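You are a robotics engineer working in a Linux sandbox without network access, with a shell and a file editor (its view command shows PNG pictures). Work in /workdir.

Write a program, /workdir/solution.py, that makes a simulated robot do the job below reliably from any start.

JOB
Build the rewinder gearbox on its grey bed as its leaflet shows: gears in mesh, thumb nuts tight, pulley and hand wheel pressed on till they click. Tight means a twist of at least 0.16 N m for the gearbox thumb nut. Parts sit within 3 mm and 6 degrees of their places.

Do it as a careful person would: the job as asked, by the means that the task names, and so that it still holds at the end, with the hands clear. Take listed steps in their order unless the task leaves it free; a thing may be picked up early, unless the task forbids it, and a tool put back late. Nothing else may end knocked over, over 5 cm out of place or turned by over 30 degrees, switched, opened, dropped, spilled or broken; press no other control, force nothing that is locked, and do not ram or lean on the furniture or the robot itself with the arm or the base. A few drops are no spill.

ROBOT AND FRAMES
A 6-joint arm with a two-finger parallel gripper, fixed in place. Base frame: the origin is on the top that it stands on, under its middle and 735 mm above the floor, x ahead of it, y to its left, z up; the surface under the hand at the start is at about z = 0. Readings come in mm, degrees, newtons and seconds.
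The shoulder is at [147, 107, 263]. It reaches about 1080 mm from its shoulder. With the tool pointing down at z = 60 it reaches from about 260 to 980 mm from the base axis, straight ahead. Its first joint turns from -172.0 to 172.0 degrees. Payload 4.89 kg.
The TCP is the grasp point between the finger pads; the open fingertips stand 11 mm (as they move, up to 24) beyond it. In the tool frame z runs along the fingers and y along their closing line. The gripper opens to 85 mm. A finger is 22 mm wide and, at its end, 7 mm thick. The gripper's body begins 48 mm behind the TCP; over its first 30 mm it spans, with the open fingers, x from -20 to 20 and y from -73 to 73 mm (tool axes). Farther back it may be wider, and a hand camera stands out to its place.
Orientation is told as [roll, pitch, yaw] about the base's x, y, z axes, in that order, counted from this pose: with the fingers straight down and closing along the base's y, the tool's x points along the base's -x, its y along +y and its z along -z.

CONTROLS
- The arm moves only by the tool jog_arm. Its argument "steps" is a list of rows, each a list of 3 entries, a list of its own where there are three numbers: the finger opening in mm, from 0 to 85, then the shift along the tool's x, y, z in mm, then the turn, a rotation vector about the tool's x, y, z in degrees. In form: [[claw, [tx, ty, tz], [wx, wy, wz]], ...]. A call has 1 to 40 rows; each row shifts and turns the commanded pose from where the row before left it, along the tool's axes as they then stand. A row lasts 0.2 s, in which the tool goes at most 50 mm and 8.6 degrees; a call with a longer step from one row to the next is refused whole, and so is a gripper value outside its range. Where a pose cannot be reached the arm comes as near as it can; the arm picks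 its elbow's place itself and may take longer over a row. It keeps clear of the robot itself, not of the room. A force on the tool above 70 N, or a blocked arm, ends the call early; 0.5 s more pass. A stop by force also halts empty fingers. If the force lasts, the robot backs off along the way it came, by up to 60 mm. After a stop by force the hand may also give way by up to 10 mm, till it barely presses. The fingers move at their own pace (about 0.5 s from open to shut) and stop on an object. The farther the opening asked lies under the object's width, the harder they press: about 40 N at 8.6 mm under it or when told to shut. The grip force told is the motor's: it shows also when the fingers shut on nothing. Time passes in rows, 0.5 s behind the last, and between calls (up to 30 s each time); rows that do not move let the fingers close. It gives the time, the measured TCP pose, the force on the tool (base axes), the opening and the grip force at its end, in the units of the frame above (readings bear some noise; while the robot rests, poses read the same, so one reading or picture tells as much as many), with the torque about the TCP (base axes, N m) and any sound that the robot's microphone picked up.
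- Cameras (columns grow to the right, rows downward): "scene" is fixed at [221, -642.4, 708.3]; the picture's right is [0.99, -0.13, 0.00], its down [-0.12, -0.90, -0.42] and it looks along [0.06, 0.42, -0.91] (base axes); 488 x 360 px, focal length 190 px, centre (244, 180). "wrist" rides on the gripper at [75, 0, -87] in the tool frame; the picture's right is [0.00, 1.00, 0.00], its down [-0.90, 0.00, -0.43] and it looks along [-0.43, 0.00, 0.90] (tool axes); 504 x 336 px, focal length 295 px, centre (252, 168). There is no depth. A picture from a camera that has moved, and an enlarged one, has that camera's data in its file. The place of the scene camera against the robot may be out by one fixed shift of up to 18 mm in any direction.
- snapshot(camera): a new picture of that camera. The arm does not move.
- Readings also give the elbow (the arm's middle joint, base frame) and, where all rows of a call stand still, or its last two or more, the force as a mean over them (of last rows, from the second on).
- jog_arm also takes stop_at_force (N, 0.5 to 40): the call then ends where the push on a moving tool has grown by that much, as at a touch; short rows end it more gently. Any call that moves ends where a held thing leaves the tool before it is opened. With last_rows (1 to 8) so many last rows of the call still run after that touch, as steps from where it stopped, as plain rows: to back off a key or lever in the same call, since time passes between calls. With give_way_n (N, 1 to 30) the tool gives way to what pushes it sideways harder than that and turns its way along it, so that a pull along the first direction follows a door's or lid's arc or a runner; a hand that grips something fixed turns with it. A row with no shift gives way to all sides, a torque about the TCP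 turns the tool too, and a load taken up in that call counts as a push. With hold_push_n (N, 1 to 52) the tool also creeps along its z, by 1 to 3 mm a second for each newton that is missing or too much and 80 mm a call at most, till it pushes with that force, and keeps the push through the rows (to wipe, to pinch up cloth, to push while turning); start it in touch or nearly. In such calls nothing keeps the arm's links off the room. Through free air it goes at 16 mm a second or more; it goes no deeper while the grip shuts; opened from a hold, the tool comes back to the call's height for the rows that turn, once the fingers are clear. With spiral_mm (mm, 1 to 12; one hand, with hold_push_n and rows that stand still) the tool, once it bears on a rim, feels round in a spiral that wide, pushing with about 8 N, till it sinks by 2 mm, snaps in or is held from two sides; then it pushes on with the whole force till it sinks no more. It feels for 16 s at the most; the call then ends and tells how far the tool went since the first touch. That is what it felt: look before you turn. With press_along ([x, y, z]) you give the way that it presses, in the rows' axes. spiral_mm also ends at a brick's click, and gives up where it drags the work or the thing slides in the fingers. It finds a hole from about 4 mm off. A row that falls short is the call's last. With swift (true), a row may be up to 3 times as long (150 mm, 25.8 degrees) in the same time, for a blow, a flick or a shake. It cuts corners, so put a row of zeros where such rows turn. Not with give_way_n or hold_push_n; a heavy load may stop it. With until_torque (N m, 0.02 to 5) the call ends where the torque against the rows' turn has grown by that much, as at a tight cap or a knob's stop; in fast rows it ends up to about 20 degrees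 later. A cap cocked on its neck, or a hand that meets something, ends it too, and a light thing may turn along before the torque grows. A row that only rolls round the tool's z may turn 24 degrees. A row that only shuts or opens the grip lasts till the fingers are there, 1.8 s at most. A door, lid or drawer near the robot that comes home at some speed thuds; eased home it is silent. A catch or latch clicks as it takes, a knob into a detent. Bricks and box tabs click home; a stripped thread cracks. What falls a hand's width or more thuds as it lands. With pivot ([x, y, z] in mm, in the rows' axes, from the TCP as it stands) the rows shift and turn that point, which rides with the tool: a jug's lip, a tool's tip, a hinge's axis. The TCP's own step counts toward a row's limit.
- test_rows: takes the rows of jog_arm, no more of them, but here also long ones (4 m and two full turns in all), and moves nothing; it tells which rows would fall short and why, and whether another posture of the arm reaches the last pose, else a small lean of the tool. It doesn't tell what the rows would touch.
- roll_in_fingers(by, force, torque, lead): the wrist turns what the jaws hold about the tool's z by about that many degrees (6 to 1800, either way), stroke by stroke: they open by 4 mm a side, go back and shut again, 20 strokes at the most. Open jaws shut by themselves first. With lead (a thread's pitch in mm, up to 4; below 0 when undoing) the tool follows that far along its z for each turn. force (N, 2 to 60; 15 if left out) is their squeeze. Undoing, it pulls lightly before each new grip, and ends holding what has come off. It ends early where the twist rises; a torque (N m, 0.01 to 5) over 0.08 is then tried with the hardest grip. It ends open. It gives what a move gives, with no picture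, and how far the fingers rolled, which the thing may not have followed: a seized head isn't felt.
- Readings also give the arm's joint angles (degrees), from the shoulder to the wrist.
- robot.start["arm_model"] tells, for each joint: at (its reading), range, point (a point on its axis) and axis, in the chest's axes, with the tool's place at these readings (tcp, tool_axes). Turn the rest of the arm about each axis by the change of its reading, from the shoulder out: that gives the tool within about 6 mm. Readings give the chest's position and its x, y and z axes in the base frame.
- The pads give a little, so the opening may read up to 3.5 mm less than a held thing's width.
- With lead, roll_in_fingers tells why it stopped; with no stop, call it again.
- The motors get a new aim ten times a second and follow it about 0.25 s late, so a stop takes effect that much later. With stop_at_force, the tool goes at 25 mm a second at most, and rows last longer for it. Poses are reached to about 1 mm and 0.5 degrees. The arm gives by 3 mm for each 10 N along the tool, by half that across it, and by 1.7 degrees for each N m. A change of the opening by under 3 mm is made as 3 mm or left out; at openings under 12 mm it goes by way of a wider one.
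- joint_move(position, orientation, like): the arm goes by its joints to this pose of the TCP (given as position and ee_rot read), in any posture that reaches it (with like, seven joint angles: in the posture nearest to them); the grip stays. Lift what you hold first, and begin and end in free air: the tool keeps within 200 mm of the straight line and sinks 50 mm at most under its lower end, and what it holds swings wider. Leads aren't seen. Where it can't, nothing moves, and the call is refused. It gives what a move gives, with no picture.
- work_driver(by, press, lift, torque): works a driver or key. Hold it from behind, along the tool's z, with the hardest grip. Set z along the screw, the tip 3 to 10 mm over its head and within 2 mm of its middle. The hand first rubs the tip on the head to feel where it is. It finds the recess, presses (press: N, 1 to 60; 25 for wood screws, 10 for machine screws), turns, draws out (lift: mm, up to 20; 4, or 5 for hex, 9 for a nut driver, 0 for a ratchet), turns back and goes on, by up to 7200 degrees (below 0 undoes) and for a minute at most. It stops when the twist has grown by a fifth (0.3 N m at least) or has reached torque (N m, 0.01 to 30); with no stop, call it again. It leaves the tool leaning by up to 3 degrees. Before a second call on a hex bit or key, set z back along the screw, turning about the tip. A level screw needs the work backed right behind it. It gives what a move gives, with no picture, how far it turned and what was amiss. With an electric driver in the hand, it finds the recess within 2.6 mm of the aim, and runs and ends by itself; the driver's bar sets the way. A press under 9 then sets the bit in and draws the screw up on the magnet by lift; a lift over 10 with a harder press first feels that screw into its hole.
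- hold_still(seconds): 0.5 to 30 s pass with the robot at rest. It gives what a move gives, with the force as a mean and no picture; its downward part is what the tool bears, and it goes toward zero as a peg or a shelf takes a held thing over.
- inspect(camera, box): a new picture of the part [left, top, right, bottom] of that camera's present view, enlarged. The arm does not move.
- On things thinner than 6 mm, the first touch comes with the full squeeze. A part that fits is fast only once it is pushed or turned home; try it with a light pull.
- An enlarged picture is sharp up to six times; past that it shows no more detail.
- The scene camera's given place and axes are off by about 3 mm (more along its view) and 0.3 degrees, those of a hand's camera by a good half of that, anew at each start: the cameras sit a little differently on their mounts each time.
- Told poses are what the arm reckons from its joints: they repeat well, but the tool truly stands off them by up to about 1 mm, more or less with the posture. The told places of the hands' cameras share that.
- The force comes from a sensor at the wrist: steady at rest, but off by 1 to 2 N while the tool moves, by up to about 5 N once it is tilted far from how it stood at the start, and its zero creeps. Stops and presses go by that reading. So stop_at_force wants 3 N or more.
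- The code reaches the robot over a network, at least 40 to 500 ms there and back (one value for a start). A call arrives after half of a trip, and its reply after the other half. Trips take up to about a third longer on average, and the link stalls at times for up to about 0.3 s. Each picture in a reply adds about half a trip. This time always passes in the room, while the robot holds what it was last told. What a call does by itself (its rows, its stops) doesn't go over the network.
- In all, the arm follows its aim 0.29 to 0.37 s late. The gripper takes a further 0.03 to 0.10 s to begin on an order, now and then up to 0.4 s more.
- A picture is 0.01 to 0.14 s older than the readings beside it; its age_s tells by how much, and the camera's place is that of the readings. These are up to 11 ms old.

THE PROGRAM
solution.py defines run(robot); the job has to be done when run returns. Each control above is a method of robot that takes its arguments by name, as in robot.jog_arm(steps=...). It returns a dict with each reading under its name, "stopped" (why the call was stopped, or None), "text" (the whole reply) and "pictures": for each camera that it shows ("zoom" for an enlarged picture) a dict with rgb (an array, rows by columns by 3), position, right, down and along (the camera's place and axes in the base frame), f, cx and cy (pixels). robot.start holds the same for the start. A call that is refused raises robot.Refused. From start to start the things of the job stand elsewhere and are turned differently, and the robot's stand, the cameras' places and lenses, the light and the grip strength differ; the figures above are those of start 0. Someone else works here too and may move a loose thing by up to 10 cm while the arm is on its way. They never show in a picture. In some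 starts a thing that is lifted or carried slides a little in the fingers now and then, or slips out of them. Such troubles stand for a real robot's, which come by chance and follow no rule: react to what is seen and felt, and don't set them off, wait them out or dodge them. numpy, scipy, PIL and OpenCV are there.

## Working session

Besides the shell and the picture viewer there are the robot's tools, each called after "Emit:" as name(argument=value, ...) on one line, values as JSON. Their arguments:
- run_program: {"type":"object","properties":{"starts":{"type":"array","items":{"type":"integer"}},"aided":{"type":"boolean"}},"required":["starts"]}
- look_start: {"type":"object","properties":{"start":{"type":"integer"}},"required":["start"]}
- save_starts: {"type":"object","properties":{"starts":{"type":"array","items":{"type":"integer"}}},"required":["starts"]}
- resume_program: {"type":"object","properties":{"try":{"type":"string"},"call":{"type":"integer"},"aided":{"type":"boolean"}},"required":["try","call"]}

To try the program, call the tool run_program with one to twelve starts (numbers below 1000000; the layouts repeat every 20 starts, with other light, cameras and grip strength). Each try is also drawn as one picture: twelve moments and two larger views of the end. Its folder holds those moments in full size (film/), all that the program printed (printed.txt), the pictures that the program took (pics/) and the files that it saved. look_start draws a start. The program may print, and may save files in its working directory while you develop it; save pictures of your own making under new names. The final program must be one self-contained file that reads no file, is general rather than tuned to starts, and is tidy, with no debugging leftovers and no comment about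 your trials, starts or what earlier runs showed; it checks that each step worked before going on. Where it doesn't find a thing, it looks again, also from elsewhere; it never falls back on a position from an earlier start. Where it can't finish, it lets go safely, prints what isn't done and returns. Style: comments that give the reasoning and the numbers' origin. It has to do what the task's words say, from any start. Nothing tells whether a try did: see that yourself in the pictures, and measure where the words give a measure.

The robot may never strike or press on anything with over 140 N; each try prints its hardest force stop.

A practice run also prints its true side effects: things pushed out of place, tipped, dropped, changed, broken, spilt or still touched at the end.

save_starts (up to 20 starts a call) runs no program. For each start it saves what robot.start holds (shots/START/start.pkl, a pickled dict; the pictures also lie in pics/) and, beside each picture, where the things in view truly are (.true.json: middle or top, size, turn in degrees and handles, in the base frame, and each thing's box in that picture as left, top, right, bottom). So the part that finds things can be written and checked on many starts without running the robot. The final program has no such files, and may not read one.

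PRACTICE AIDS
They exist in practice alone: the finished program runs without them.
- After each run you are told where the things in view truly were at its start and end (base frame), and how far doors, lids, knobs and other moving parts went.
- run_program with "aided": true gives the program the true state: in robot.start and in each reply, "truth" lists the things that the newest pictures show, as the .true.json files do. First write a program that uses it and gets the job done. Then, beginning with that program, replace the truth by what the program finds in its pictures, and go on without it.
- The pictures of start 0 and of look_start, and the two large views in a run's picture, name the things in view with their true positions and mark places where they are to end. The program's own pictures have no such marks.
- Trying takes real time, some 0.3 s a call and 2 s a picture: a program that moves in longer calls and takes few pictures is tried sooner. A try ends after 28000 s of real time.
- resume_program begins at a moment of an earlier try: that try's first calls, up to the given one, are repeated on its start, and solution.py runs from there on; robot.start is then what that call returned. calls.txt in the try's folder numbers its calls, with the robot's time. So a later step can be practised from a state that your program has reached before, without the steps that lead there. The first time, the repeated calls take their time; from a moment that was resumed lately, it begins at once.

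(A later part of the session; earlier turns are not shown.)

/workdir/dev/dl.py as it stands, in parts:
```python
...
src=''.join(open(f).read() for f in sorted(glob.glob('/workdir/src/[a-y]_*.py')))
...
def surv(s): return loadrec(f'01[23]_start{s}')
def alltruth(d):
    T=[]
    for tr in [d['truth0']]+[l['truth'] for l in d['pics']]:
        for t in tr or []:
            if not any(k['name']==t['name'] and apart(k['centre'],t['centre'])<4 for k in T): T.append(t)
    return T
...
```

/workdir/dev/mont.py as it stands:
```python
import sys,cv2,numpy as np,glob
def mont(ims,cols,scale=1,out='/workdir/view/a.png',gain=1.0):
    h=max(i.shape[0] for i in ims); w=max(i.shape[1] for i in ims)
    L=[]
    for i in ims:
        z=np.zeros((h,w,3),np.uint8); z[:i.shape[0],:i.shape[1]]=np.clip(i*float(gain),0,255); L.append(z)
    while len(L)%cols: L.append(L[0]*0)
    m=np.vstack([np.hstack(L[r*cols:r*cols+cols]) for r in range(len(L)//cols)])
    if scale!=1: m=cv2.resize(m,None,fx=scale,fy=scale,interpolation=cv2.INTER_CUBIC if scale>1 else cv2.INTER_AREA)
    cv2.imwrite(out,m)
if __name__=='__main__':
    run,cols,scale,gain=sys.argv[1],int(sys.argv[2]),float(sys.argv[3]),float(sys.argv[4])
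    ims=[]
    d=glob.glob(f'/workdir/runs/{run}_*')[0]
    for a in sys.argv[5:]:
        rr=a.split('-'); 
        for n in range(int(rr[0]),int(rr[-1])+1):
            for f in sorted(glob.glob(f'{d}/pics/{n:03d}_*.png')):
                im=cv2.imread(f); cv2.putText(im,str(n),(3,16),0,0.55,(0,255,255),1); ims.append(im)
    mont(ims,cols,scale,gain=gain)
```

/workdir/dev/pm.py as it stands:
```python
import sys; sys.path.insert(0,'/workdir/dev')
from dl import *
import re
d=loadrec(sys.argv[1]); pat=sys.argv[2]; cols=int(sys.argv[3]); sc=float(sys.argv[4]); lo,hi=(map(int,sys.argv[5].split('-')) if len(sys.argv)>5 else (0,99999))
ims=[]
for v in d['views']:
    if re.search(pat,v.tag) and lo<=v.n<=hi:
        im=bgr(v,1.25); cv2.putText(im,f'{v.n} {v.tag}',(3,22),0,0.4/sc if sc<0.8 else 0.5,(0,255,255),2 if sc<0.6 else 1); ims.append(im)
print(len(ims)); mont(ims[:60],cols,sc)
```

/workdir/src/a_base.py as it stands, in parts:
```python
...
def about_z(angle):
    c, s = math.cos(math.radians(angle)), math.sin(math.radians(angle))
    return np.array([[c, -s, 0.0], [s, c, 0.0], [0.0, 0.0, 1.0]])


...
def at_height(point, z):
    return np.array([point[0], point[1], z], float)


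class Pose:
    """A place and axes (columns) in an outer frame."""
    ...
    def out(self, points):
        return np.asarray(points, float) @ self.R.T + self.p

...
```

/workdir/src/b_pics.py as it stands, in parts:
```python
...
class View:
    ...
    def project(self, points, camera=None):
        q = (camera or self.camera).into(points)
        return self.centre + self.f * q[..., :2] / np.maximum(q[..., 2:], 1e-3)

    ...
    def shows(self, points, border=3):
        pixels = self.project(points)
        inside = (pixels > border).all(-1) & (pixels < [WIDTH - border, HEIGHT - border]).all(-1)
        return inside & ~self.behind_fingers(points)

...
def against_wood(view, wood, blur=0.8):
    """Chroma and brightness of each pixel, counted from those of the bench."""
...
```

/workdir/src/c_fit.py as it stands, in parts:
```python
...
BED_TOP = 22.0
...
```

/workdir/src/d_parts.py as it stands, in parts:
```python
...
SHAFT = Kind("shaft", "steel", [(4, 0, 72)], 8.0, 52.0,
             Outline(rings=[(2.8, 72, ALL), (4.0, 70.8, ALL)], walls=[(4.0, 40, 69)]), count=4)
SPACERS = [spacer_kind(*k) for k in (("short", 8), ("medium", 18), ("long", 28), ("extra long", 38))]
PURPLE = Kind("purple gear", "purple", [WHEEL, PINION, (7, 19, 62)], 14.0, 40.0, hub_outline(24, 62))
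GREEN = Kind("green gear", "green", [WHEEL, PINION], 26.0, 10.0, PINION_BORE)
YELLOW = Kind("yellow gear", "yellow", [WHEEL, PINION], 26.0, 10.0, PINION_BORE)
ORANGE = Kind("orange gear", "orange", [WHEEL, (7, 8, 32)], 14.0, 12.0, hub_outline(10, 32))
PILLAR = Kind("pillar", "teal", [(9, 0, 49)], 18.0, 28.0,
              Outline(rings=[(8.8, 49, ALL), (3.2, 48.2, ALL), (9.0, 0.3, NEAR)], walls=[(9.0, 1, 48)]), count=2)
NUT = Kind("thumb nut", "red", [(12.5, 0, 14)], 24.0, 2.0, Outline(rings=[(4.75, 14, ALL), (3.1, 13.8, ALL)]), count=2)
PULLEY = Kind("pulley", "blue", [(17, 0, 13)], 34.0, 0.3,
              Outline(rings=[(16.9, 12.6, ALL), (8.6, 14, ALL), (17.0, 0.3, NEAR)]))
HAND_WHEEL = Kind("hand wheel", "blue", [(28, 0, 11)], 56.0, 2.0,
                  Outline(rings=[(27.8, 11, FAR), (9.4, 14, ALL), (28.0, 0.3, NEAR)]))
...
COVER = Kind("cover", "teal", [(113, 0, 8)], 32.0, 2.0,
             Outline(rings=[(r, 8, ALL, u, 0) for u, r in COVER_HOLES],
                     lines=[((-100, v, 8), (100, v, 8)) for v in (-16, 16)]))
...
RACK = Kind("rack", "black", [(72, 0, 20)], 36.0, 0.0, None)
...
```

```bash
cd /workdir && grep -v "inspect\|snapshot" runs/018_start5/dev.txt | grep -v "^  #.*jog_arm.*/[0-9.]* $" | cut -c1-260 | head -150
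```

```text
PICK shaft (11.991879510878011, 320, 0, np.float64(18.635700195603388))
  #1 jog_arm 11r  t=3 p=[529.8, -211.1, 199.9] rot=[0.2, 0.0, -39.9] F=[0.6, -0.4, 0.0] T=[0.04, 0.1, -0.01] gap=85.2/0.1  mean force=[0.35, -0.95, -0.38]
 fit1 [ 498.59 -184.57    5.  ] 0.8 0.87
 fit2 [ 498.59 -184.57    5.2 ] [ 498.6  -184.54    5.17] 0.53 0.83
  #6 jog_arm 2r  t=8 p=[498.8, -184.4, 126.2] rot=[-0.2, 0.1, -39.9] F=[0.5, -0.6, 0.3] T=[0.07, 0.06, -0.01] gap=20.1/0.0  mean force=[0.15, -0.8, 0.11]
  #8 jog_arm 2r  t=12 p=[498.4, -184.3, 82.0] rot=[-0.2, 0.0, -39.9] F=[0.2, -0.2, 0.3] T=[0.0, 0.0, 0.0] gap=8.0/45.6  mean force=[0.09, -0.31, 0.27]
 gripped 8.0 [-0.31  0.21 76.83]
 truth [([499.0, -185.0, 70.0], 0)]
 truth [([520.0, -302.0, 63.0], 0)]
PUT shaft -54.0
  #13 jog_arm 2r {'stop_at_force': 8} t=19 p=[519.9, -301.0, 84.0] rot=[0.1, 0.0, -45.0] F=[0.2, 0.1, 0.5] T=[0.1, 0.04, 0.01] gap=8.0/45.6 stopped in row 2: the force on the tool changed by as much as was asked; the commanded pos stopped in row 2=the force on
SHORT stopped in row 2: the force on the tool changed by as much as was asked; the commanded pose now lies on the row's line, as far along as the tool got [ 519.9 -301.    84. ] [ 519.62 -300.88   80.53]
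  foot at [0.28 0.25 6.97] want 6 F [0.07 0.21 0.5 ]
  #14 jog_arm 2r  t=21 p=[520.0, -301.0, 84.0] rot=[0.1, -0.1, -45.0] F=[0.4, -0.6, -0.3] T=[0.06, 0.05, 0.01] gap=19.6/0.0  mean force=[0.14, -0.44, -0.01]
PICK shaft (11.995896853336859, 320, 0, np.float64(18.315639496934814))
  #16 jog_arm 7r  t=24 p=[501.6, -191.5, 199.8] rot=[0.0, 0.0, -40.0] F=[0.4, -0.8, -0.2] T=[0.09, 0.06, 0.0] gap=85.2/0.0  mean force=[0.11, 0.01, -0.25]
 fit1 [ 470.34 -165.79    5.  ] 0.79 0.86
 fit2 [ 470.25 -165.9     4.93] [ 470.31 -165.88    4.82] 0.72 0.8
  #21 jog_arm 2r  t=29 p=[470.4, -166.0, 126.7] rot=[0.0, 0.0, -40.0] F=[-0.3, -0.7, -0.1] T=[0.08, -0.03, 0.02] gap=20.4/0.1  mean force=[-0.27, -0.51, -0.13]
  #23 jog_arm 2r  t=33 p=[470.5, -165.8, 81.5] rot=[0.0, 0.0, -40.0] F=[0.3, 0.1, 0.4] T=[-0.02, 0.04, 0.0] gap=8.0/45.5  mean force=[0.13, 0.02, 0.29]
 gripped 8.0 [ 0.09 -0.18 76.68]
  #24 jog_arm 2r  t=35 p=[470.6, -165.9, 111.7] rot=[0.0, 0.0, -40.0] F=[0.3, 0.0, -0.5] T=[-0.02, 0.03, -0.02] gap=0.0/32.1 stopped in row 2: the held thing left the tool; the commanded pose is now the measured one stopped in row 2=the held thing left the too
SHORT stopped in row 2: the held thing left the tool; the commanded pose is now the measured one [ 470.6 -165.9  111.7] [ 470.43 -165.83  111.43]
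 truth [([471.0, -166.0, 40.0], 0)]
 truth []
PUT shaft -18.0
  foot at [-0.13  0.04  3.82] want 6 F [ 0.42 -0.14  0.6 ]
  #29 jog_arm 2r  t=42 p=[545.4, -326.2, 80.6] rot=[0.1, -0.1, -44.8] F=[0.1, -0.2, 0.6] T=[0.03, 0.01, 0.01] gap=20.1/0.0  mean force=[0.0, -0.35, 0.52]
PICK shaft (11.997294225420124, 320, 0, np.float64(18.635700195603388))
  #31 jog_arm 8r  t=46 p=[473.6, -173.3, 199.7] rot=[-0.2, 0.2, -40.2] F=[0.0, -0.1, -0.2] T=[0.01, -0.01, -0.02] gap=85.2/0.0  mean force=[-0.55, 0.25, -0.37]
 fit1 [ 441.81 -147.14    5.  ] 0.78 0.84
 fit2 [ 441.73 -147.24    5.14] [ 441.76 -147.2     5.07] 0.75 0.81
  #36 jog_arm 2r  t=50 p=[442.6, -146.8, 126.6] rot=[-0.2, 0.3, -40.2] F=[0.2, -0.5, 0.2] T=[0.06, 0.04, 0.0] gap=20.1/0.0  mean force=[0.16, -0.54, 0.17]
  #38 jog_arm 2r  t=55 p=[442.2, -147.0, 81.8] rot=[0.2, -0.2, -39.7] F=[0.1, -0.5, 0.2] T=[0.06, 0.01, -0.01] gap=8.0/45.5  mean force=[0.15, -0.51, 0.12]
 gripped 8.0 [ 0.48 -0.7  76.73]
 truth [([442.0, -147.0, 70.0], 0)]
 truth [([571.0, -353.0, 63.0], 0)]
PUT shaft 18.0
  #43 jog_arm 2r {'stop_at_force': 8} t=63 p=[571.3, -351.8, 83.8] rot=[-0.1, -0.3, -45.0] F=[-0.7, -0.1, 0.4] T=[0.08, -0.09, 0.0] gap=8.0/45.8 stopped in row 2: the force on the tool changed by as much as was asked; the commanded pos stopped in row 2=the for
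SHORT stopped in row 2: the force on the tool changed by as much as was asked; the commanded pose now lies on the row's line, as far along as the tool got [ 571.3 -351.8   83.8] [ 571.58 -351.47   80.43]
  foot at [ 0.16 -0.57  6.87] want 6 F [-0.42 -0.57  0.4 ]
  #44 jog_arm 2r  t=64 p=[571.3, -351.8, 83.8] rot=[-0.2, -0.3, -45.0] F=[-0.1, -0.3, -0.2] T=[0.04, -0.02, 0.01] gap=19.6/0.1  mean force=[-0.46, -0.42, -0.02]
PICK shaft (11.991444504585962, 320, 0, np.float64(37.135872102358164))
  #46 jog_arm 10r  t=69 p=[444.6, -154.9, 200.0] rot=[0.0, 0.1, -40.2] F=[0.3, -0.9, -0.1] T=[0.14, 0.02, -0.01] gap=85.2/0.1  mean force=[-0.21, 0.16, -0.3]
 fit1 [ 413.47 -128.45    5.  ] 0.75 0.88
 fit2 [ 413.47 -128.45    4.79] [ 413.52 -128.48    4.66] 0.73 0.89
  #51 jog_arm 2r  t=73 p=[413.7, -128.1, 126.8] rot=[0.0, 0.1, -40.2] F=[0.2, -0.3, -0.4] T=[0.02, 0.05, -0.01] gap=19.6/0.2  mean force=[-0.02, -0.28, -0.34]
  #53 jog_arm 2r  t=78 p=[413.7, -128.0, 81.2] rot=[0.0, 0.1, -39.7] F=[0.1, -0.3, 0.7] T=[0.01, -0.03, -0.01] gap=8.0/45.8  mean force=[0.17, -0.24, 0.32]
 gripped 8.0 [-0.3  -0.48 76.54]
 truth [([414.0, -129.0, 70.0], 0)]
 truth [([596.0, -379.0, 64.0], 0)]
PUT shaft 54.0
SHORT None [ 596.4 -376.8   82.9] [ 596.64 -376.79   80.24]
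  foot at [ 0.1  -0.31  6.16] want 6 F [-1.06 -0.35  6.  ]
  #59 jog_arm 2r  t=88 p=[596.4, -376.8, 82.8] rot=[-0.1, -0.2, -44.8] F=[0.0, -0.2, 0.2] T=[0.01, 0.0, 0.01] gap=19.6/0.1  mean force=[0.01, -0.24, 0.13]
PICK short spacer (11.984505408261636, 310, 0, np.float64(14.986975491941415))
  #61 jog_arm 10r  t=92 p=[405.0, -215.9, 199.3] rot=[0.3, 0.3, -50.0] F=[0.6, 0.1, -0.2] T=[-0.04, 0.08, -0.02] gap=85.2/0.2  mean force=[-0.29, 0.27, -0.41]
 fit1 [ 378.32 -185.01    1.  ] 0.81 0.79
 fit2 [ 378.85 -184.56    2.11] [ 378.22 -184.89    2.12] 0.05 0.4
  #66 jog_arm 2r  t=97 p=[379.0, -184.1, 58.7] rot=[0.0, 0.3, -50.4] F=[0.0, 0.0, -0.2] T=[-0.01, 0.0, -0.01] gap=27.5/0.1  mean force=[0.08, -0.25, -0.15]
  #68 jog_arm 2r  t=101 p=[378.3, -184.8, 28.9] rot=[0.0, -0.1, -50.4] F=[0.3, -0.5, 0.0] T=[0.05, 0.05, 0.01] gap=5.3/0.2  mean force=[0.19, -0.48, 0.21]
 gripped 5.3 [ 0.03 -0.12 26.78]
 truth []
 truth []
PUT short spacer -54.0
  #73 jog_arm 3r {'stop_at_force': 8} t=107 p=[520.7, -300.8, 101.0] rot=[-0.1, -0.3, -44.9] F=[0.4, -0.5, 1.1] T=[0.07, 0.07, -0.01] gap=5.3/2.0 stopped in row 1: the force on the tool changed by as much as was asked; the commanded pos stopped in row 1=the fo
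SHORT stopped in row 1: the force on the tool changed by as much as was asked; the commanded pose now lies on the row's line, as far along as the tool got [ 520.7 -300.8  101. ] [ 520.05 -300.85   46.48]
  foot at [ 0.52  0.45 74.02] want 22 F [ 0.64 -0.07  1.1 ]
  #74 jog_arm 3r {'stop_at_force': 12} t=109 p=[520.7, -300.9, 100.9] rot=[-0.1, -0.5, -44.9] F=[0.2, 0.0, 1.3] T=[-0.02, 0.05, 0.01] gap=5.3/2.6 stopped in row 1: the force on the tool changed by as much as was asked; the commanded pos stopped in row 1=the fo
SHORT stopped in row 1: the force on the tool changed by as much as was asked; the commanded pose now lies on the row's line, as far along as the tool got [ 520.7 -300.9  100.9] [ 520.05 -300.85   46.48]
  foot at [ 0.68  0.38 73.92] want 22 F [0.14 0.14 1.3 ]
  #75 jog_arm 3r {'stop_at_force': 16} t=110 p=[520.4, -301.0, 99.5] rot=[-0.2, -0.3, -44.9] F=[0.5, 0.0, -0.1] T=[-0.01, 0.07, 0.0] gap=8.0/38.4 stopped in row 1: the force on the tool changed by as much as was asked; the commanded pos stopped in row 1=the fo
SHORT stopped in row 1: the force on the tool changed by as much as was asked; the commanded pose now lies on the row's line, as far along as the tool got [ 520.4 -301.    99.5] [ 520.05 -300.85   46.48]
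  foot at [ 0.44  0.05 72.52] want 22 F [ 0.35  0.35 -0.1 ]
  #76 jog_arm 3r {'stop_at_force': 20} t=112 p=[521.0, -300.9, 96.8] rot=[-0.2, -0.2, -44.9] F=[0.1, -0.1, -0.2] T=[-0.01, -0.01, -0.01] gap=8.0/17.0 stopped in row 1: the force on the tool changed by as much as was asked; the commanded pos stopped in row 1=th
SHORT stopped in row 1: the force on the tool changed by as much as was asked; the commanded pose now lies on the row's line, as far along as the tool got [ 521.  -300.9   96.8] [ 520.05 -300.85   46.48]
  foot at [ 0.75  0.54 69.82] want 22 F [ 0.14 -0.   -0.2 ]
  #77 jog_arm 2r  t=113 p=[520.6, -300.3, 98.3] rot=[-0.2, -0.1, -44.9] F=[0.2, -0.1, -0.8] T=[0.01, 0.01, -0.01] gap=27.2/0.1  mean force=[0.12, -0.22, -0.82]
PICK medium spacer (11.991541834093091, 330, 0, np.float64(20.930513728392246))
  #79 jog_arm 9r  t=118 p=[482.1, -83.6, 200.5] rot=[0.1, 0.1, -30.2] F=[0.0, -0.6, -0.2] T=[0.08, 0.01, 0.0] gap=85.2/0.1  mean force=[0.02, 0.33, -0.3]
 fit1 [448.08 -62.74   1.  ] 0.81 0.85
 fit2 [447.96 -62.93   0.91] [448.08 -62.83   0.75] 0.68 0.7
  #84 jog_arm 2r  t=122 p=[447.5, -63.3, 69.1] rot=[0.1, 0.0, -29.7] F=[0.2, -0.4, 0.4] T=[0.06, 0.03, -0.01] gap=27.2/0.1  mean force=[0.12, -0.35, 0.16]
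  #86 jog_arm 2r  t=127 p=[447.9, -62.8, 27.3] rot=[0.1, 0.0, -30.2] F=[0.1, 0.2, 0.5] T=[-0.05, 0.02, -0.01] gap=14.8/42.7  mean force=[-0.1, 0.17, 0.55]
 gripped 14.8 [-0.17  0.01 26.55]
 truth [([448.0, -63.0, 39.0], 0)]
 truth [([546.0, -327.0, 92.0], 0)]
PUT medium spacer -18.0
SHORT None [ 546.4 -326.3   49.7] [ 545.33 -326.27   46.25]
  foot at [ 0.92  0.69 22.96] want 22 F [ 0.64 -0.21  7.  ]
  #92 jog_arm 2r  t=138 p=[546.4, -326.3, 49.7] rot=[-0.2, -0.2, -44.7] F=[0.0, -0.4, 0.4] T=[0.03, -0.01, -0.01] gap=26.4/0.1  mean force=[0.21, -0.49, 0.44]
SHORT None [ 546.3 -326.3  146.7] [ 546.4 -326.3  150. ]
PICK long spacer (11.989797616981695, 310, 0, np.float64(21.24357081548025))
  #94 jog_arm 10r  t=142 p=[365.5, -164.0, 199.5] rot=[0.3, 0.2, -49.9] F=[0.5, -0.2, -0.4] T=[0.02, 0.07, -0.02] gap=85.2/0.0  mean force=[-0.48, 0.02, -0.34]
 fit1 [ 340.05 -133.13    1.  ] 0.79 0.85
 fit2 [ 340.27 -132.95    0.63] [ 340.21 -133.09    0.49] 0.66 0.69
  #99 jog_arm 2r  t=147 p=[340.6, -132.0, 78.4] rot=[0.0, -0.1, -50.2] F=[0.2, -0.5, 0.3] T=[0.04, 0.02, 0.01] gap=27.5/0.1  mean force=[0.14, -0.57, 0.04]
  #101 jog_arm 2r  t=151 p=[340.4, -132.9, 31.3] rot=[0.0, -0.1, -50.2] F=[0.2, -0.5, 0.4] T=[0.05, 0.04, 0.01] gap=14.8/40.1  mean force=[0.24, -0.34, 0.69]
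 gripped 14.8 [ 0.03 -0.27 30.81]
 truth [([341.0, -133.0, 44.0], 0)]
 truth [([572.0, -352.0, 97.0], 0)]
PUT long spacer 18.0
  #106 jog_arm 3r {'stop_at_force': 8} t=160 p=[571.2, -351.7, 53.1] rot=[0.2, -0.1, -44.8] F=[0.8, -0.8, 0.9] T=[0.07, 0.11, 0.02] gap=14.8/39.7 stopped in row 3: the force on the tool changed by as much as was asked; the commanded pos stopped in row 3=the fo
SHORT stopped in row 3: the force on the tool changed by as much as was asked; the commanded pose now lies on the row's line, as far along as the tool got [ 571.2 -351.7   53.1] [ 571.11 -351.61   50.51]
  foot at [ 0.13  0.11 22.09] want 22 F [ 1.13 -0.    0.9 ]
  #107 jog_arm 2r  t=162 p=[571.2, -351.7, 53.1] rot=[0.2, -0.1, -44.8] F=[0.7, -0.9, 0.0] T=[0.1, 0.11, 0.01] gap=26.9/0.0  mean force=[0.6, -0.7, 0.07]
PICK extra long spacer (11.969015763950441, 300, 0, np.float64(22.878821793907065))
  #109 jog_arm 8r  t=166 p=[414.4, -301.0, 199.9] rot=[-0.1, 0.0, -59.9] F=[0.4, -0.8, -0.5] T=[0.12, 0.06, -0.01] gap=85.2/0.1  mean force=[-0.59, -0.44, -0.25]
 fit1 [ 393.71 -266.52    1.  ] 0.78 0.87
 fit2 [ 393.71 -266.52    1.28] [ 393.7  -266.49    1.27] 0.67 0.78
  #114 jog_arm 2r  t=171 p=[393.7, -266.6, 88.7] rot=[-0.1, 0.0, -59.9] F=[0.4, -0.9, 0.3] T=[0.09, 0.07, 0.0] gap=27.5/0.0  mean force=[0.24, -0.68, 0.01]
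  #116 jog_arm 2r  t=176 p=[393.5, -266.3, 41.1] rot=[-0.1, 0.0, -59.9] F=[0.0, -0.7, 0.0] T=[0.07, 0.0, -0.01] gap=14.5/39.6  mean force=[0.28, -0.51, 0.3]
 gripped 14.5 [-0.26  0.15 39.83]
 truth [([394.0, -267.0, 49.0], 0)]
 truth [([596.0, -378.0, 104.0], 0)]
PUT extra long spacer 54.0
  foot at [ 0.21 -0.4  21.07] want 22 F [-0.71  0.14  4.7 ]
  #122 jog_arm 2r  t=186 p=[596.0, -377.6, 61.0] rot=[0.1, 0.1, -45.1] F=[0.2, -0.6, 0.0] T=[0.05, 0.02, -0.01] gap=27.5/0.0  mean force=[0.24, -0.49, 0.31]
PICK purple gear (11.997624053167932, 300, 0, 40.0)
  #124 jog_arm 9r  t=190 p=[530.1, -552.1, 199.8] rot=[0.1, 0.1, -60.1] F=[0.4, 0.1, -0.6] T=[-0.03, 0.07, -0.02] gap=85.2/0.1  mean force=[0.06, -0.48, -0.07]
 fit1 [ 510.09 -516.5     1.  ] 0.6 0.82
 fit2 [ 510.09 -516.5     0.82] [ 510.1  -516.51    0.88] 0.68 0.78
  #129 jog_arm 2r  t=195 p=[510.2, -517.1, 112.7] rot=[0.1, 0.1, -60.1] F=[-0.1, -0.7, 0.6] T=[0.07, -0.02, 0.0] gap=26.4/0.0  mean force=[-0.08, -0.46, 0.4]
  #131 jog_arm 2r  t=200 p=[509.8, -516.9, 64.5] rot=[0.1, 0.1, -60.1] F=[0.3, -0.5, 0.3] T=[0.03, 0.05, 0.0] gap=13.6/42.8  mean force=[0.11, -0.58, 0.29]
 gripped 13.6 [ 0.08  0.34 63.63]
 truth [([510.0, -517.0, 61.0], 0)]
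SHORT None [ 518.2 -303.8  152.4] [ 519.88 -301.32  147.83]
 truth [([520.0, -315.0, 111.0], 24)]
PUT purple gear -54.0
  #136 jog_arm 3r {'stop_at_force': 8} t=207 p=[519.0, -302.1, 112.7] rot=[-0.5, -0.3, -44.8] F=[-0.3, -4.6, 0.7] T=[-0.06, -0.07, -0.01] gap=13.9/43.9 stopped in row 2: the force on the tool changed by as much as was asked; the commanded pos stopped in row 2=
SHORT stopped in row 2: the force on the tool changed by as much as was asked; the commanded pose now lies on the row's line, as far along as the tool got [ 519.  -302.1  112.7] [ 519.88 -301.32   91.33]
  foot at [ 0.37 -1.72 48.87] want 30 F [ 3.04 -3.47  0.7 ]
  #137 jog_arm 2r {'stop_at_force': 12} t=209 p=[520.6, -303.3, 108.5] rot=[-0.9, -0.7, -44.7] F=[2.3, -5.9, 1.1] T=[-0.2, 0.03, -0.01] gap=13.6/43.8 stopped in row 1: the force on the tool changed by as much as was asked; the commanded pos stopped in row 1=th
SHORT stopped in row 1: the force on the tool changed by as much as was asked; the commanded pose now lies on the row's line, as far along as the tool got [ 520.6 -303.3  108.5] [ 519.88 -301.32   91.33]
  foot at [ 2.8  -1.88 44.68] want 30 F [ 5.8  -2.55  1.1 ]
  #138 jog_arm 2r {'stop_at_force': 16} t=210 p=[521.0, -305.3, 104.6] rot=[-0.1, -1.0, -45.0] F=[1.1, -3.5, 0.5] T=[-0.04, 0.05, 0.0] gap=13.6/43.3 stopped in row 2: the force on the tool changed by as much as was asked; the commanded pos stopped in row 2=the
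SHORT stopped in row 2: the force on the tool changed by as much as was asked; the commanded pose now lies on the row's line, as far along as the tool got [ 521.  -305.3  104.6] [ 519.88 -301.32   91.33]
  foot at [ 4.83 -2.13 40.78] want 30 F [ 3.25 -1.7   0.5 ]
  #139 jog_arm 2r {'stop_at_force': 20} t=212 p=[521.8, -305.4, 103.7] rot=[-0.6, -1.2, -44.8] F=[1.3, -3.0, 0.6] T=[-0.09, 0.08, 0.0] gap=13.6/43.7 stopped in row 2: the force on the tool changed by as much as was asked; the commanded pos stopped in row 2=the
SHORT stopped in row 2: the force on the tool changed by as much as was asked; the commanded pose now lies on the row's line, as far along as the tool got [ 521.8 -305.4  103.7] [ 519.88 -301.32   91.33]
  foot at [ 5.69 -2.19 39.89] want 30 F [ 3.04 -1.2   0.6 ]
  #140 jog_arm 2r  t=214 p=[521.7, -305.5, 102.8] rot=[-0.6, -1.2, -44.8] F=[0.8, -0.2, 0.0] T=[0.01, 0.1, 0.01] gap=25.7/0.0  mean force=[0.54, -0.81, 0.24]
PICK green gear (11.951748132573877, 300, 0, 40.0)
  #142 jog_arm 9r  t=218 p=[330.7, -253.5, 199.8] rot=[0.0, 0.1, -60.2] F=[0.7, -0.5, -0.1] T=[0.07, 0.08, -0.01] gap=85.2/0.1  mean force=[-0.48, -0.23, -0.05]
 fit1 [ 310.94 -217.82    1.  ] 0.68 0.98
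 fit2 [ 311.09 -217.73    1.89] [ 310.94 -217.68    2.03] 0.75 0.98
  #147 jog_arm 2r  t=222 p=[311.0, -217.2, 69.8] rot=[0.0, 0.1, -60.2] F=[0.4, -0.2, 0.2] T=[0.0, 0.06, -0.01] gap=38.4/0.0  mean force=[0.16, -0.35, 0.16]
  #149 jog_arm 2r  t=227 p=[311.5, -217.6, 35.9] rot=[0.0, 0.1, -60.1] F=[-0.1, -0.3, 0.4] T=[0.05, -0.01, 0.0] gap=27.2/45.0  mean force=[-0.02, -0.32, 0.58]
 gripped 27.2 [ 0.16 -0.53 33.87]
 truth [([312.0, -218.0, 40.0], 0)]
```

```bash
cd /workdir && awk '/PICK thumb nut/{f=1} f' runs/018_start5/dev.txt | grep -v "inspect\|snapshot\|^position\|^ee_rot\|^contact\|^wrist_t\|^finger_\|^joint\|^elbow\|^chest\|^clock\|^SHORT stopped\|^ truth\|^mean" | grep -v "^  #.*jog_arm [0-9]*r  t" | cut -c1-330 | head -90
```

```text
PICK thumb nut (10.551835967459517, 170, 0, np.float64(16.508982312109996))
 fit1 [ 700.81 -453.39    1.  ] 0.66 0.4
 fit2 [ 700.78 -453.52    1.  ] [ 701.1  -453.59    2.01] 0.57 0.46
  #245 jog_arm 2r {'stop_at_force': 8} t=380 p=[701.4, -453.7, 28.6] rot=[-0.1, 0.1, 170.1] F=[0.5, 0.0, -0.1] T=[-0.03, 0.06, 0.0] gap=35.5/0.0 
 gripped 25.2 [-0.36 -0.   26.59]
SHORT None [ 486.2 -268.9  125.7] [ 487.21 -268.23  123.79]
  #251 jog_arm 2r {'stop_at_force': 6} t=391 p=[486.8, -267.8, 114.2] rot=[0.1, 0.1, -45.0] F=[0.2, -0.7, 1.2] T=[0.05, 0.09, -0.02] gap=25.2/45.7 stopped in row 2: the force on the tool changed by as much as was asked; the commanded pos stopped in row 2=the force on the tool changed by as much as was asked; the commanded pose n
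foot [-100.59    0.06   87.41]
  #253 jog_arm 3r {'hold_push_n': 8, 'spiral_mm': 3} t=396 p=[486.6, -267.7, 114.2] rot=[0.2, -0.3, -44.9] F=[1.5, -0.2, 0.9] T=[0.01, 0.06, 0.01] gap=25.2/45.9 stopped in row 3: it sank and bears again, or is held from two sides; the commanded pose i mean force=[-1.11, 1.09, 7.25] the tool went since the first touch=[-0.2, 0.1,
the tool went since the first touch: [-0.2, 0.1, 0.0]
stopped in row 3: it sank and bears again, or is held from two sides; the commanded pose is now the measured one
foot [-100.62    0.04   87.41]
  #255 roll_in_fingers 0r {'by': 1800, 'force': 15, 'torque': 0.22, 'lead': 1.0} t=461 p=[487.1, -268.0, 110.5] rot=[0.6, -0.3, 166.2] F=[0.2, -0.7, -0.2] T=[0.06, 0.03, 0.0] gap=38.1/0.0  mean force=[0.46, -0.68, -0.17] fingers rolled=1050.0 strokes=7
fingers rolled: 1050.0
strokes: 7
PICK thumb nut (-3.9912569559895115, 220, 15, np.float64(19.372615406433496))
 fit1 [ 879.36 -447.63    1.  ] 0.55 0.41
 fit2 [ 879.71 -448.06    2.39] [ 879.99 -447.61    4.56] 0.59 0.47
  #265 jog_arm 2r {'stop_at_force': 8} t=475 p=[874.8, -451.9, 32.9] rot=[0.1, 15.1, -140.1] F=[-0.2, -0.4, 1.1] T=[0.01, 0.01, 0.01] gap=35.5/0.1 
 gripped 25.2 [-1.03 -0.07 29.39]
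  #271 jog_arm 2r {'stop_at_force': 6} t=484 p=[633.3, -414.3, 118.2] rot=[-0.1, 15.2, -45.1] F=[-0.6, 0.7, -1.5] T=[-0.05, -0.04, 0.01] gap=24.8/45.1 stopped in row 1: the force on the tool changed by as much as was asked; the commanded pos stopped in row 1=the force on the tool changed by as much as was asked; the commanded po
foot [99.57 -0.27 89.37]
  #273 jog_arm 3r {'hold_push_n': 8, 'spiral_mm': 3} t=502 p=[632.9, -413.5, 117.1] rot=[0.4, 14.9, -43.4] F=[0.8, -3.7, 6.1] T=[-0.09, -0.02, 0.01] gap=24.8/45.5  mean force=[1.76, -1.42, 6.37] the tool went since the first touch=[-0.4, 0.5, -0.4]
the tool went since the first touch: [-0.4, 0.5, -0.4]
foot [98.87  0.08 88.24]
  #275 roll_in_fingers 0r {'by': 1800, 'force': 15, 'torque': 0.22, 'lead': 1.0} t=525 p=[634.0, -418.5, 124.3] rot=[8.1, 13.3, -12.2] F=[-0.3, 0.1, 0.2] T=[-0.01, -0.05, 0.0] gap=0.0/37.4 the grip shut on nothing mean force=[-0.23, -0.52, 1.55] fingers rolled=150.0 strokes=2
fingers rolled: 150.0
strokes: 2
stopped: the grip shut on nothing
PICK pulley (-4.641536282223404, 150, 15, np.float64(15.215503366207976))
 fit1 [ 837.87 -593.45    1.  ] 0.63 0.56
 fit2 [ 837.72 -593.71    0.85] [ 837.66 -593.3     0.1 ] 0.65 0.71
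  #285 jog_arm 2r {'stop_at_force': 8} t=542 p=[832.6, -590.2, 25.8] rot=[-0.1, 15.0, 149.7] F=[0.8, -0.6, 0.3] T=[0.05, 0.11, 0.02] gap=46.4/0.0 
 gripped 32.8 [-1.08  0.23 26.63]
  #291 jog_arm 2r {'stop_at_force': 6} t=555 p=[524.5, -304.8, 92.4] rot=[0.1, 14.9, -44.9] F=[0.2, 0.1, -0.2] T=[-0.03, 0.04, 0.02] gap=32.8/45.2 
foot 6 [-53.89   0.73  66.19] [ 0.2  0.1 -0.2]
  #293 jog_arm 2r {'stop_at_force': 12} t=556 p=[524.4, -304.8, 92.4] rot=[0.1, 14.9, -44.9] F=[0.1, 0.0, 0.1] T=[-0.01, 0.01, 0.01] gap=32.8/44.8 
foot 12 [-53.96   0.66  66.19] [0.1 0.  0.1]
  #295 jog_arm 2r {'stop_at_force': 20} t=558 p=[523.6, -305.5, 92.2] rot=[0.1, 14.9, -44.9] F=[0.2, -0.1, 0.5] T=[0.0, 0.02, 0.01] gap=32.8/45.1 
foot 20 [-54.03  -0.4   65.99] [ 0.2 -0.1  0.5]
  #297 jog_arm 2r {'stop_at_force': 30} t=560 p=[523.6, -305.5, 92.2] rot=[0.1, 14.9, -44.9] F=[0.1, 0.1, 0.4] T=[-0.02, 0.01, 0.0] gap=32.8/45.2 
foot 30 [-54.03  -0.4   65.99] [0.1 0.1 0.4]
  #299 jog_arm 2r {'stop_at_force': 40} t=561 p=[524.4, -304.4, 92.2] rot=[0.1, 14.9, -44.9] F=[0.2, -0.1, 0.5] T=[0.0, 0.02, 0.01] gap=32.8/44.7 
foot 40 [-54.24   0.95  65.99] [ 0.2 -0.1  0.5]
PICK hand wheel (-3.854399866911035, 220, 15, 40.0)
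SHORT None [ 741.4 -616.2  128.3] [ 742.03 -615.33  130.  ]
 fit1 [ 746.28 -611.87    1.  ] 0.62 0.8
 fit2 [ 746.14 -611.71    2.05] [ 746.08 -611.87    0.74] 0.59 0.72
  #309 jog_arm 2r {'stop_at_force': 8} t=575 p=[742.4, -615.0, 24.9] rot=[-0.2, 15.2, -139.9] F=[-0.3, -0.3, 1.7] T=[-0.01, 0.03, 0.02] gap=68.3/0.1 
 gripped 55.6 [-1.67 -0.01 24.79]
  #315 jog_arm 2r {'stop_at_force': 6} t=585 p=[600.5, -380.8, 106.9] rot=[0.1, 15.1, -45.0] F=[0.5, -0.5, 1.1] T=[0.02, 0.03, 0.02] gap=55.6/37.5 stopped in row 1: the force on the tool changed by as much as was asked; the commanded pos stopped in row 1=the force on the tool changed by as much as was asked; the commanded pose n
stopped in row 1: the force on the tool changed by as much as was asked; the commanded pose now lies on the row's line, as far along as the tool got
foot 6 [54.55  0.41 82.33] [ 0.5 -0.5  1.1]
  #317 jog_arm 2r {'stop_at_force': 12} t=587 p=[600.8, -381.1, 106.9] rot=[0.1, 15.1, -45.0] F=[0.0, -0.1, 1.0] T=[-0.01, -0.01, 0.01] gap=55.6/37.0 stopped in row 1: the force on the tool changed by as much as was asked; the commanded pos stopped in row 1=the force on the tool changed by as much as was asked; the commanded pos
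stopped in row 1: the force on the tool changed by as much as was asked; the commanded pose now lies on the row's line, as far along as the tool got
foot 12 [54.97  0.41 82.33] [ 0.  -0.1  1. ]
  #319 jog_arm 2r {'stop_at_force': 20} t=589 p=[600.9, -381.6, 105.5] rot=[0.1, 15.1, -44.9] F=[0.2, 0.3, 0.0] T=[-0.06, 0.02, 0.01] gap=55.3/36.6 stopped in row 2: the force on the tool changed by as much as was asked; the commanded pos heard=snap stopped in row 2=the force on the tool changed by as much as was asked; the comm
heard: snap
stopped in row 2: the force on the tool changed by as much as was asked; the commanded pose now lies on the row's line, as far along as the tool got
foot 20 [55.4   0.12 80.93] [0.2 0.3 0. ]
  #321 jog_arm 2r {'stop_at_force': 30} t=591 p=[601.7, -382.7, 101.7] rot=[0.1, 14.8, -45.0] F=[-0.8, 1.6, 24.9] T=[0.11, 0.18, 0.02] gap=55.3/45.3 
SHORT None [ 601.7 -382.7  101.7] [ 599.89 -380.7    90.56]
foot 30 [56.87 -0.09 77.11] [-0.8  1.6 24.9]
  #323 jog_arm 2r {'stop_at_force': 40} t=593 p=[600.9, -381.6, 95.8] rot=[0.1, 15.1, -45.0] F=[-0.9, 0.2, 34.5] T=[0.18, 0.12, 0.0] gap=54.7/43.4 
SHORT None [ 600.9 -381.6   95.8] [ 599.89 -380.7    90.56]
foot 40 [55.4   0.13 71.23] [-0.9  0.2 34.5]
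SHORT None [ 598.3 -378.8  134.3] [ 600.94 -381.64  150.  ]
```

```bash
cd /workdir
cat > /tmp/col.py <<'E'
import sys; sys.path.insert(0,'/workdir/dev')
from dl import *
NAMES = {'steel shaft': SHAFT, 'short gear spacer': SPACERS[0], 'medium gear spacer': SPACERS[1], 'long gear spacer': SPACERS[2], 'extra long gear spacer': SPACERS[3],
         'purple gear wheel': PURPLE, 'green gear wheel': GREEN, 'yellow gear wheel': YELLOW, 'orange gear wheel': ORANGE, 'cover pillar': PILLAR, 'gearbox cover': COVER,
         'gearbox thumb nut': NUT, 'belt pulley': PULLEY, 'hand wheel': HAND_WHEEL,'shaft rack':RACK}
def sil(v,k,pose):
    m=np.zeros((336,504),np.uint8)
    if k in (COVER,RACK):
        P=np.concatenate([k.points,k.points*[1,1,0]]); S=[P]
    else:
        a=np.linspace(0,2*np.pi,24); S=[np.concatenate([np.stack([r*np.cos(a),r*np.sin(a),0*a+z],1) for z in (lo,hi)]) for r,lo,hi in k.stack]
    for P in S:
        px=v.project(pose.out(P))-0.5
        cv2.fillConvexPoly(m,cv2.convexHull((px*16).astype(np.int32)),1,8,4)
    return m
res={}
for s in range(20):
    d=surv(s); T=alltruth(d); acc={}
    for v in d['views']:
        if v.tag!='survey': continue
        c=against_wood(v,d['wood'])
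        for t in v.truth:
            k=NAMES.get(t['name'])
            if k is None: continue
            pose=Pose(at_height(t['centre'],4 if k is SHAFT else 0),about_z(t['yaw']))
            if not v.shows(pose.out(k.points)).all(): continue
            m=cv2.erode(sil(v,k,pose),np.ones((3,3),np.uint8))
            acc.setdefault(k.colour+('' if k.colour not in('teal',) else k.name[:3]),[]).append(c[m>0])
    for n in acc: res.setdefault(n,[]).append(np.percentile(np.concatenate(acc[n]),[10,50,90],axis=0))
    print(s,d['wood'],end='; ')
print()
for n,r in res.items():
    r=np.array(r)
    print(n,'med',np.median(r[:,1],0),'min',r[:,1].min(0),'max',r[:,1].max(0),'p10',np.median(r[:,0],0),'p90',np.median(r[:,2],0))
E
python /tmp/col.py; python dev/pm.py 012_start3 survey 3 0.9 | tail -1
```

```text
0 [ 0.19 -0.29]; 1 [ 0.21 -0.33]; 2 [ 0.18 -0.36]; 3 [ 0.16 -0.34]; 4 [ 0.17 -0.31]; 5 [ 0.19 -0.33]; 6 [ 0.26 -0.35]; 7 [ 0.13 -0.23]; 8 [ 0.11 -0.23]; 9 [ 0.16 -0.32]; 10 [ 0.12 -0.25]; 11 [ 0.15 -0.28]; 12 [ 0.18 -0.31]; 13 [ 0.14 -0.28]; 14 [ 0.14 -0.27]; 15 [ 0.15 -0.32]; 16 [ 0.17 -0.32]; 17 [ 0.14 -0.32]; 18 [ 0.16 -0.29]; 19 [ 0.21 -0.33]; 
steel med [-0.03  0.07 -0.23] min [-0.06  0.01 -0.42] max [-0.01  0.15 -0.1 ] p10 [-0.13 -0.07 -1.83] p90 [0.03 0.23 0.25]
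white med [-0.11  0.19 -0.09] min [-0.13  0.17 -0.3 ] max [-0.1   0.22  0.02] p10 [-0.13  0.1  -0.81] p90 [-0.06  0.22  0.2 ]
red med [0.96 0.18 0.01] min [ 0.79  0.06 -0.02] max [1.13 0.24 0.12] p10 [ 0.34 -0.28 -0.45] p90 [1.31 0.38 0.09]
green med [-0.72 -0.94 -0.45] min [-0.76 -1.08 -0.57] max [-0.69 -0.79 -0.36] p10 [-0.83 -1.24 -0.83] p90 [-0.35 -0.46 -0.23]
orange med [ 0.89 -0.8   0.07] min [ 0.82 -0.98 -0.04] max [ 0.92 -0.52  0.14] p10 [ 0.54 -1.15 -0.27] p90 [ 0.97 -0.25  0.17]
purple med [ 0.48  1.18 -0.61] min [ 0.41  1.06 -0.76] max [ 0.53  1.26 -0.45] p10 [ 0.19  0.61 -0.94] p90 [ 0.62  1.38 -0.35]
tealpil med [-1.16  0.11 -0.3 ] min [-1.35  0.09 -0.61] max [-1.03  0.15 -0.1 ] p10 [-1.58  0.05 -0.75] p90 [-0.57  0.15 -0.09]
blue med [-0.62  1.02 -0.21] min [-0.73  0.93 -0.4 ] max [-0.47  1.08 -0.14] p10 [-0.76  0.79 -0.73] p90 [-0.29  1.07 -0.14]
yellow med [ 0.08 -1.32 -0.14] min [ 0.07 -1.52 -0.24] max [ 0.09 -1.11 -0.06] p10 [ 0.05 -1.83 -0.49] p90 [ 0.11 -0.55  0.08]
tealcov med [-1.52  0.14 -0.15] min [-1.72  0.13 -0.26] max [-1.11  0.16 -0.06] p10 [-1.72  0.11 -0.48] p90 [-1.    0.15 -0.12]
11
```

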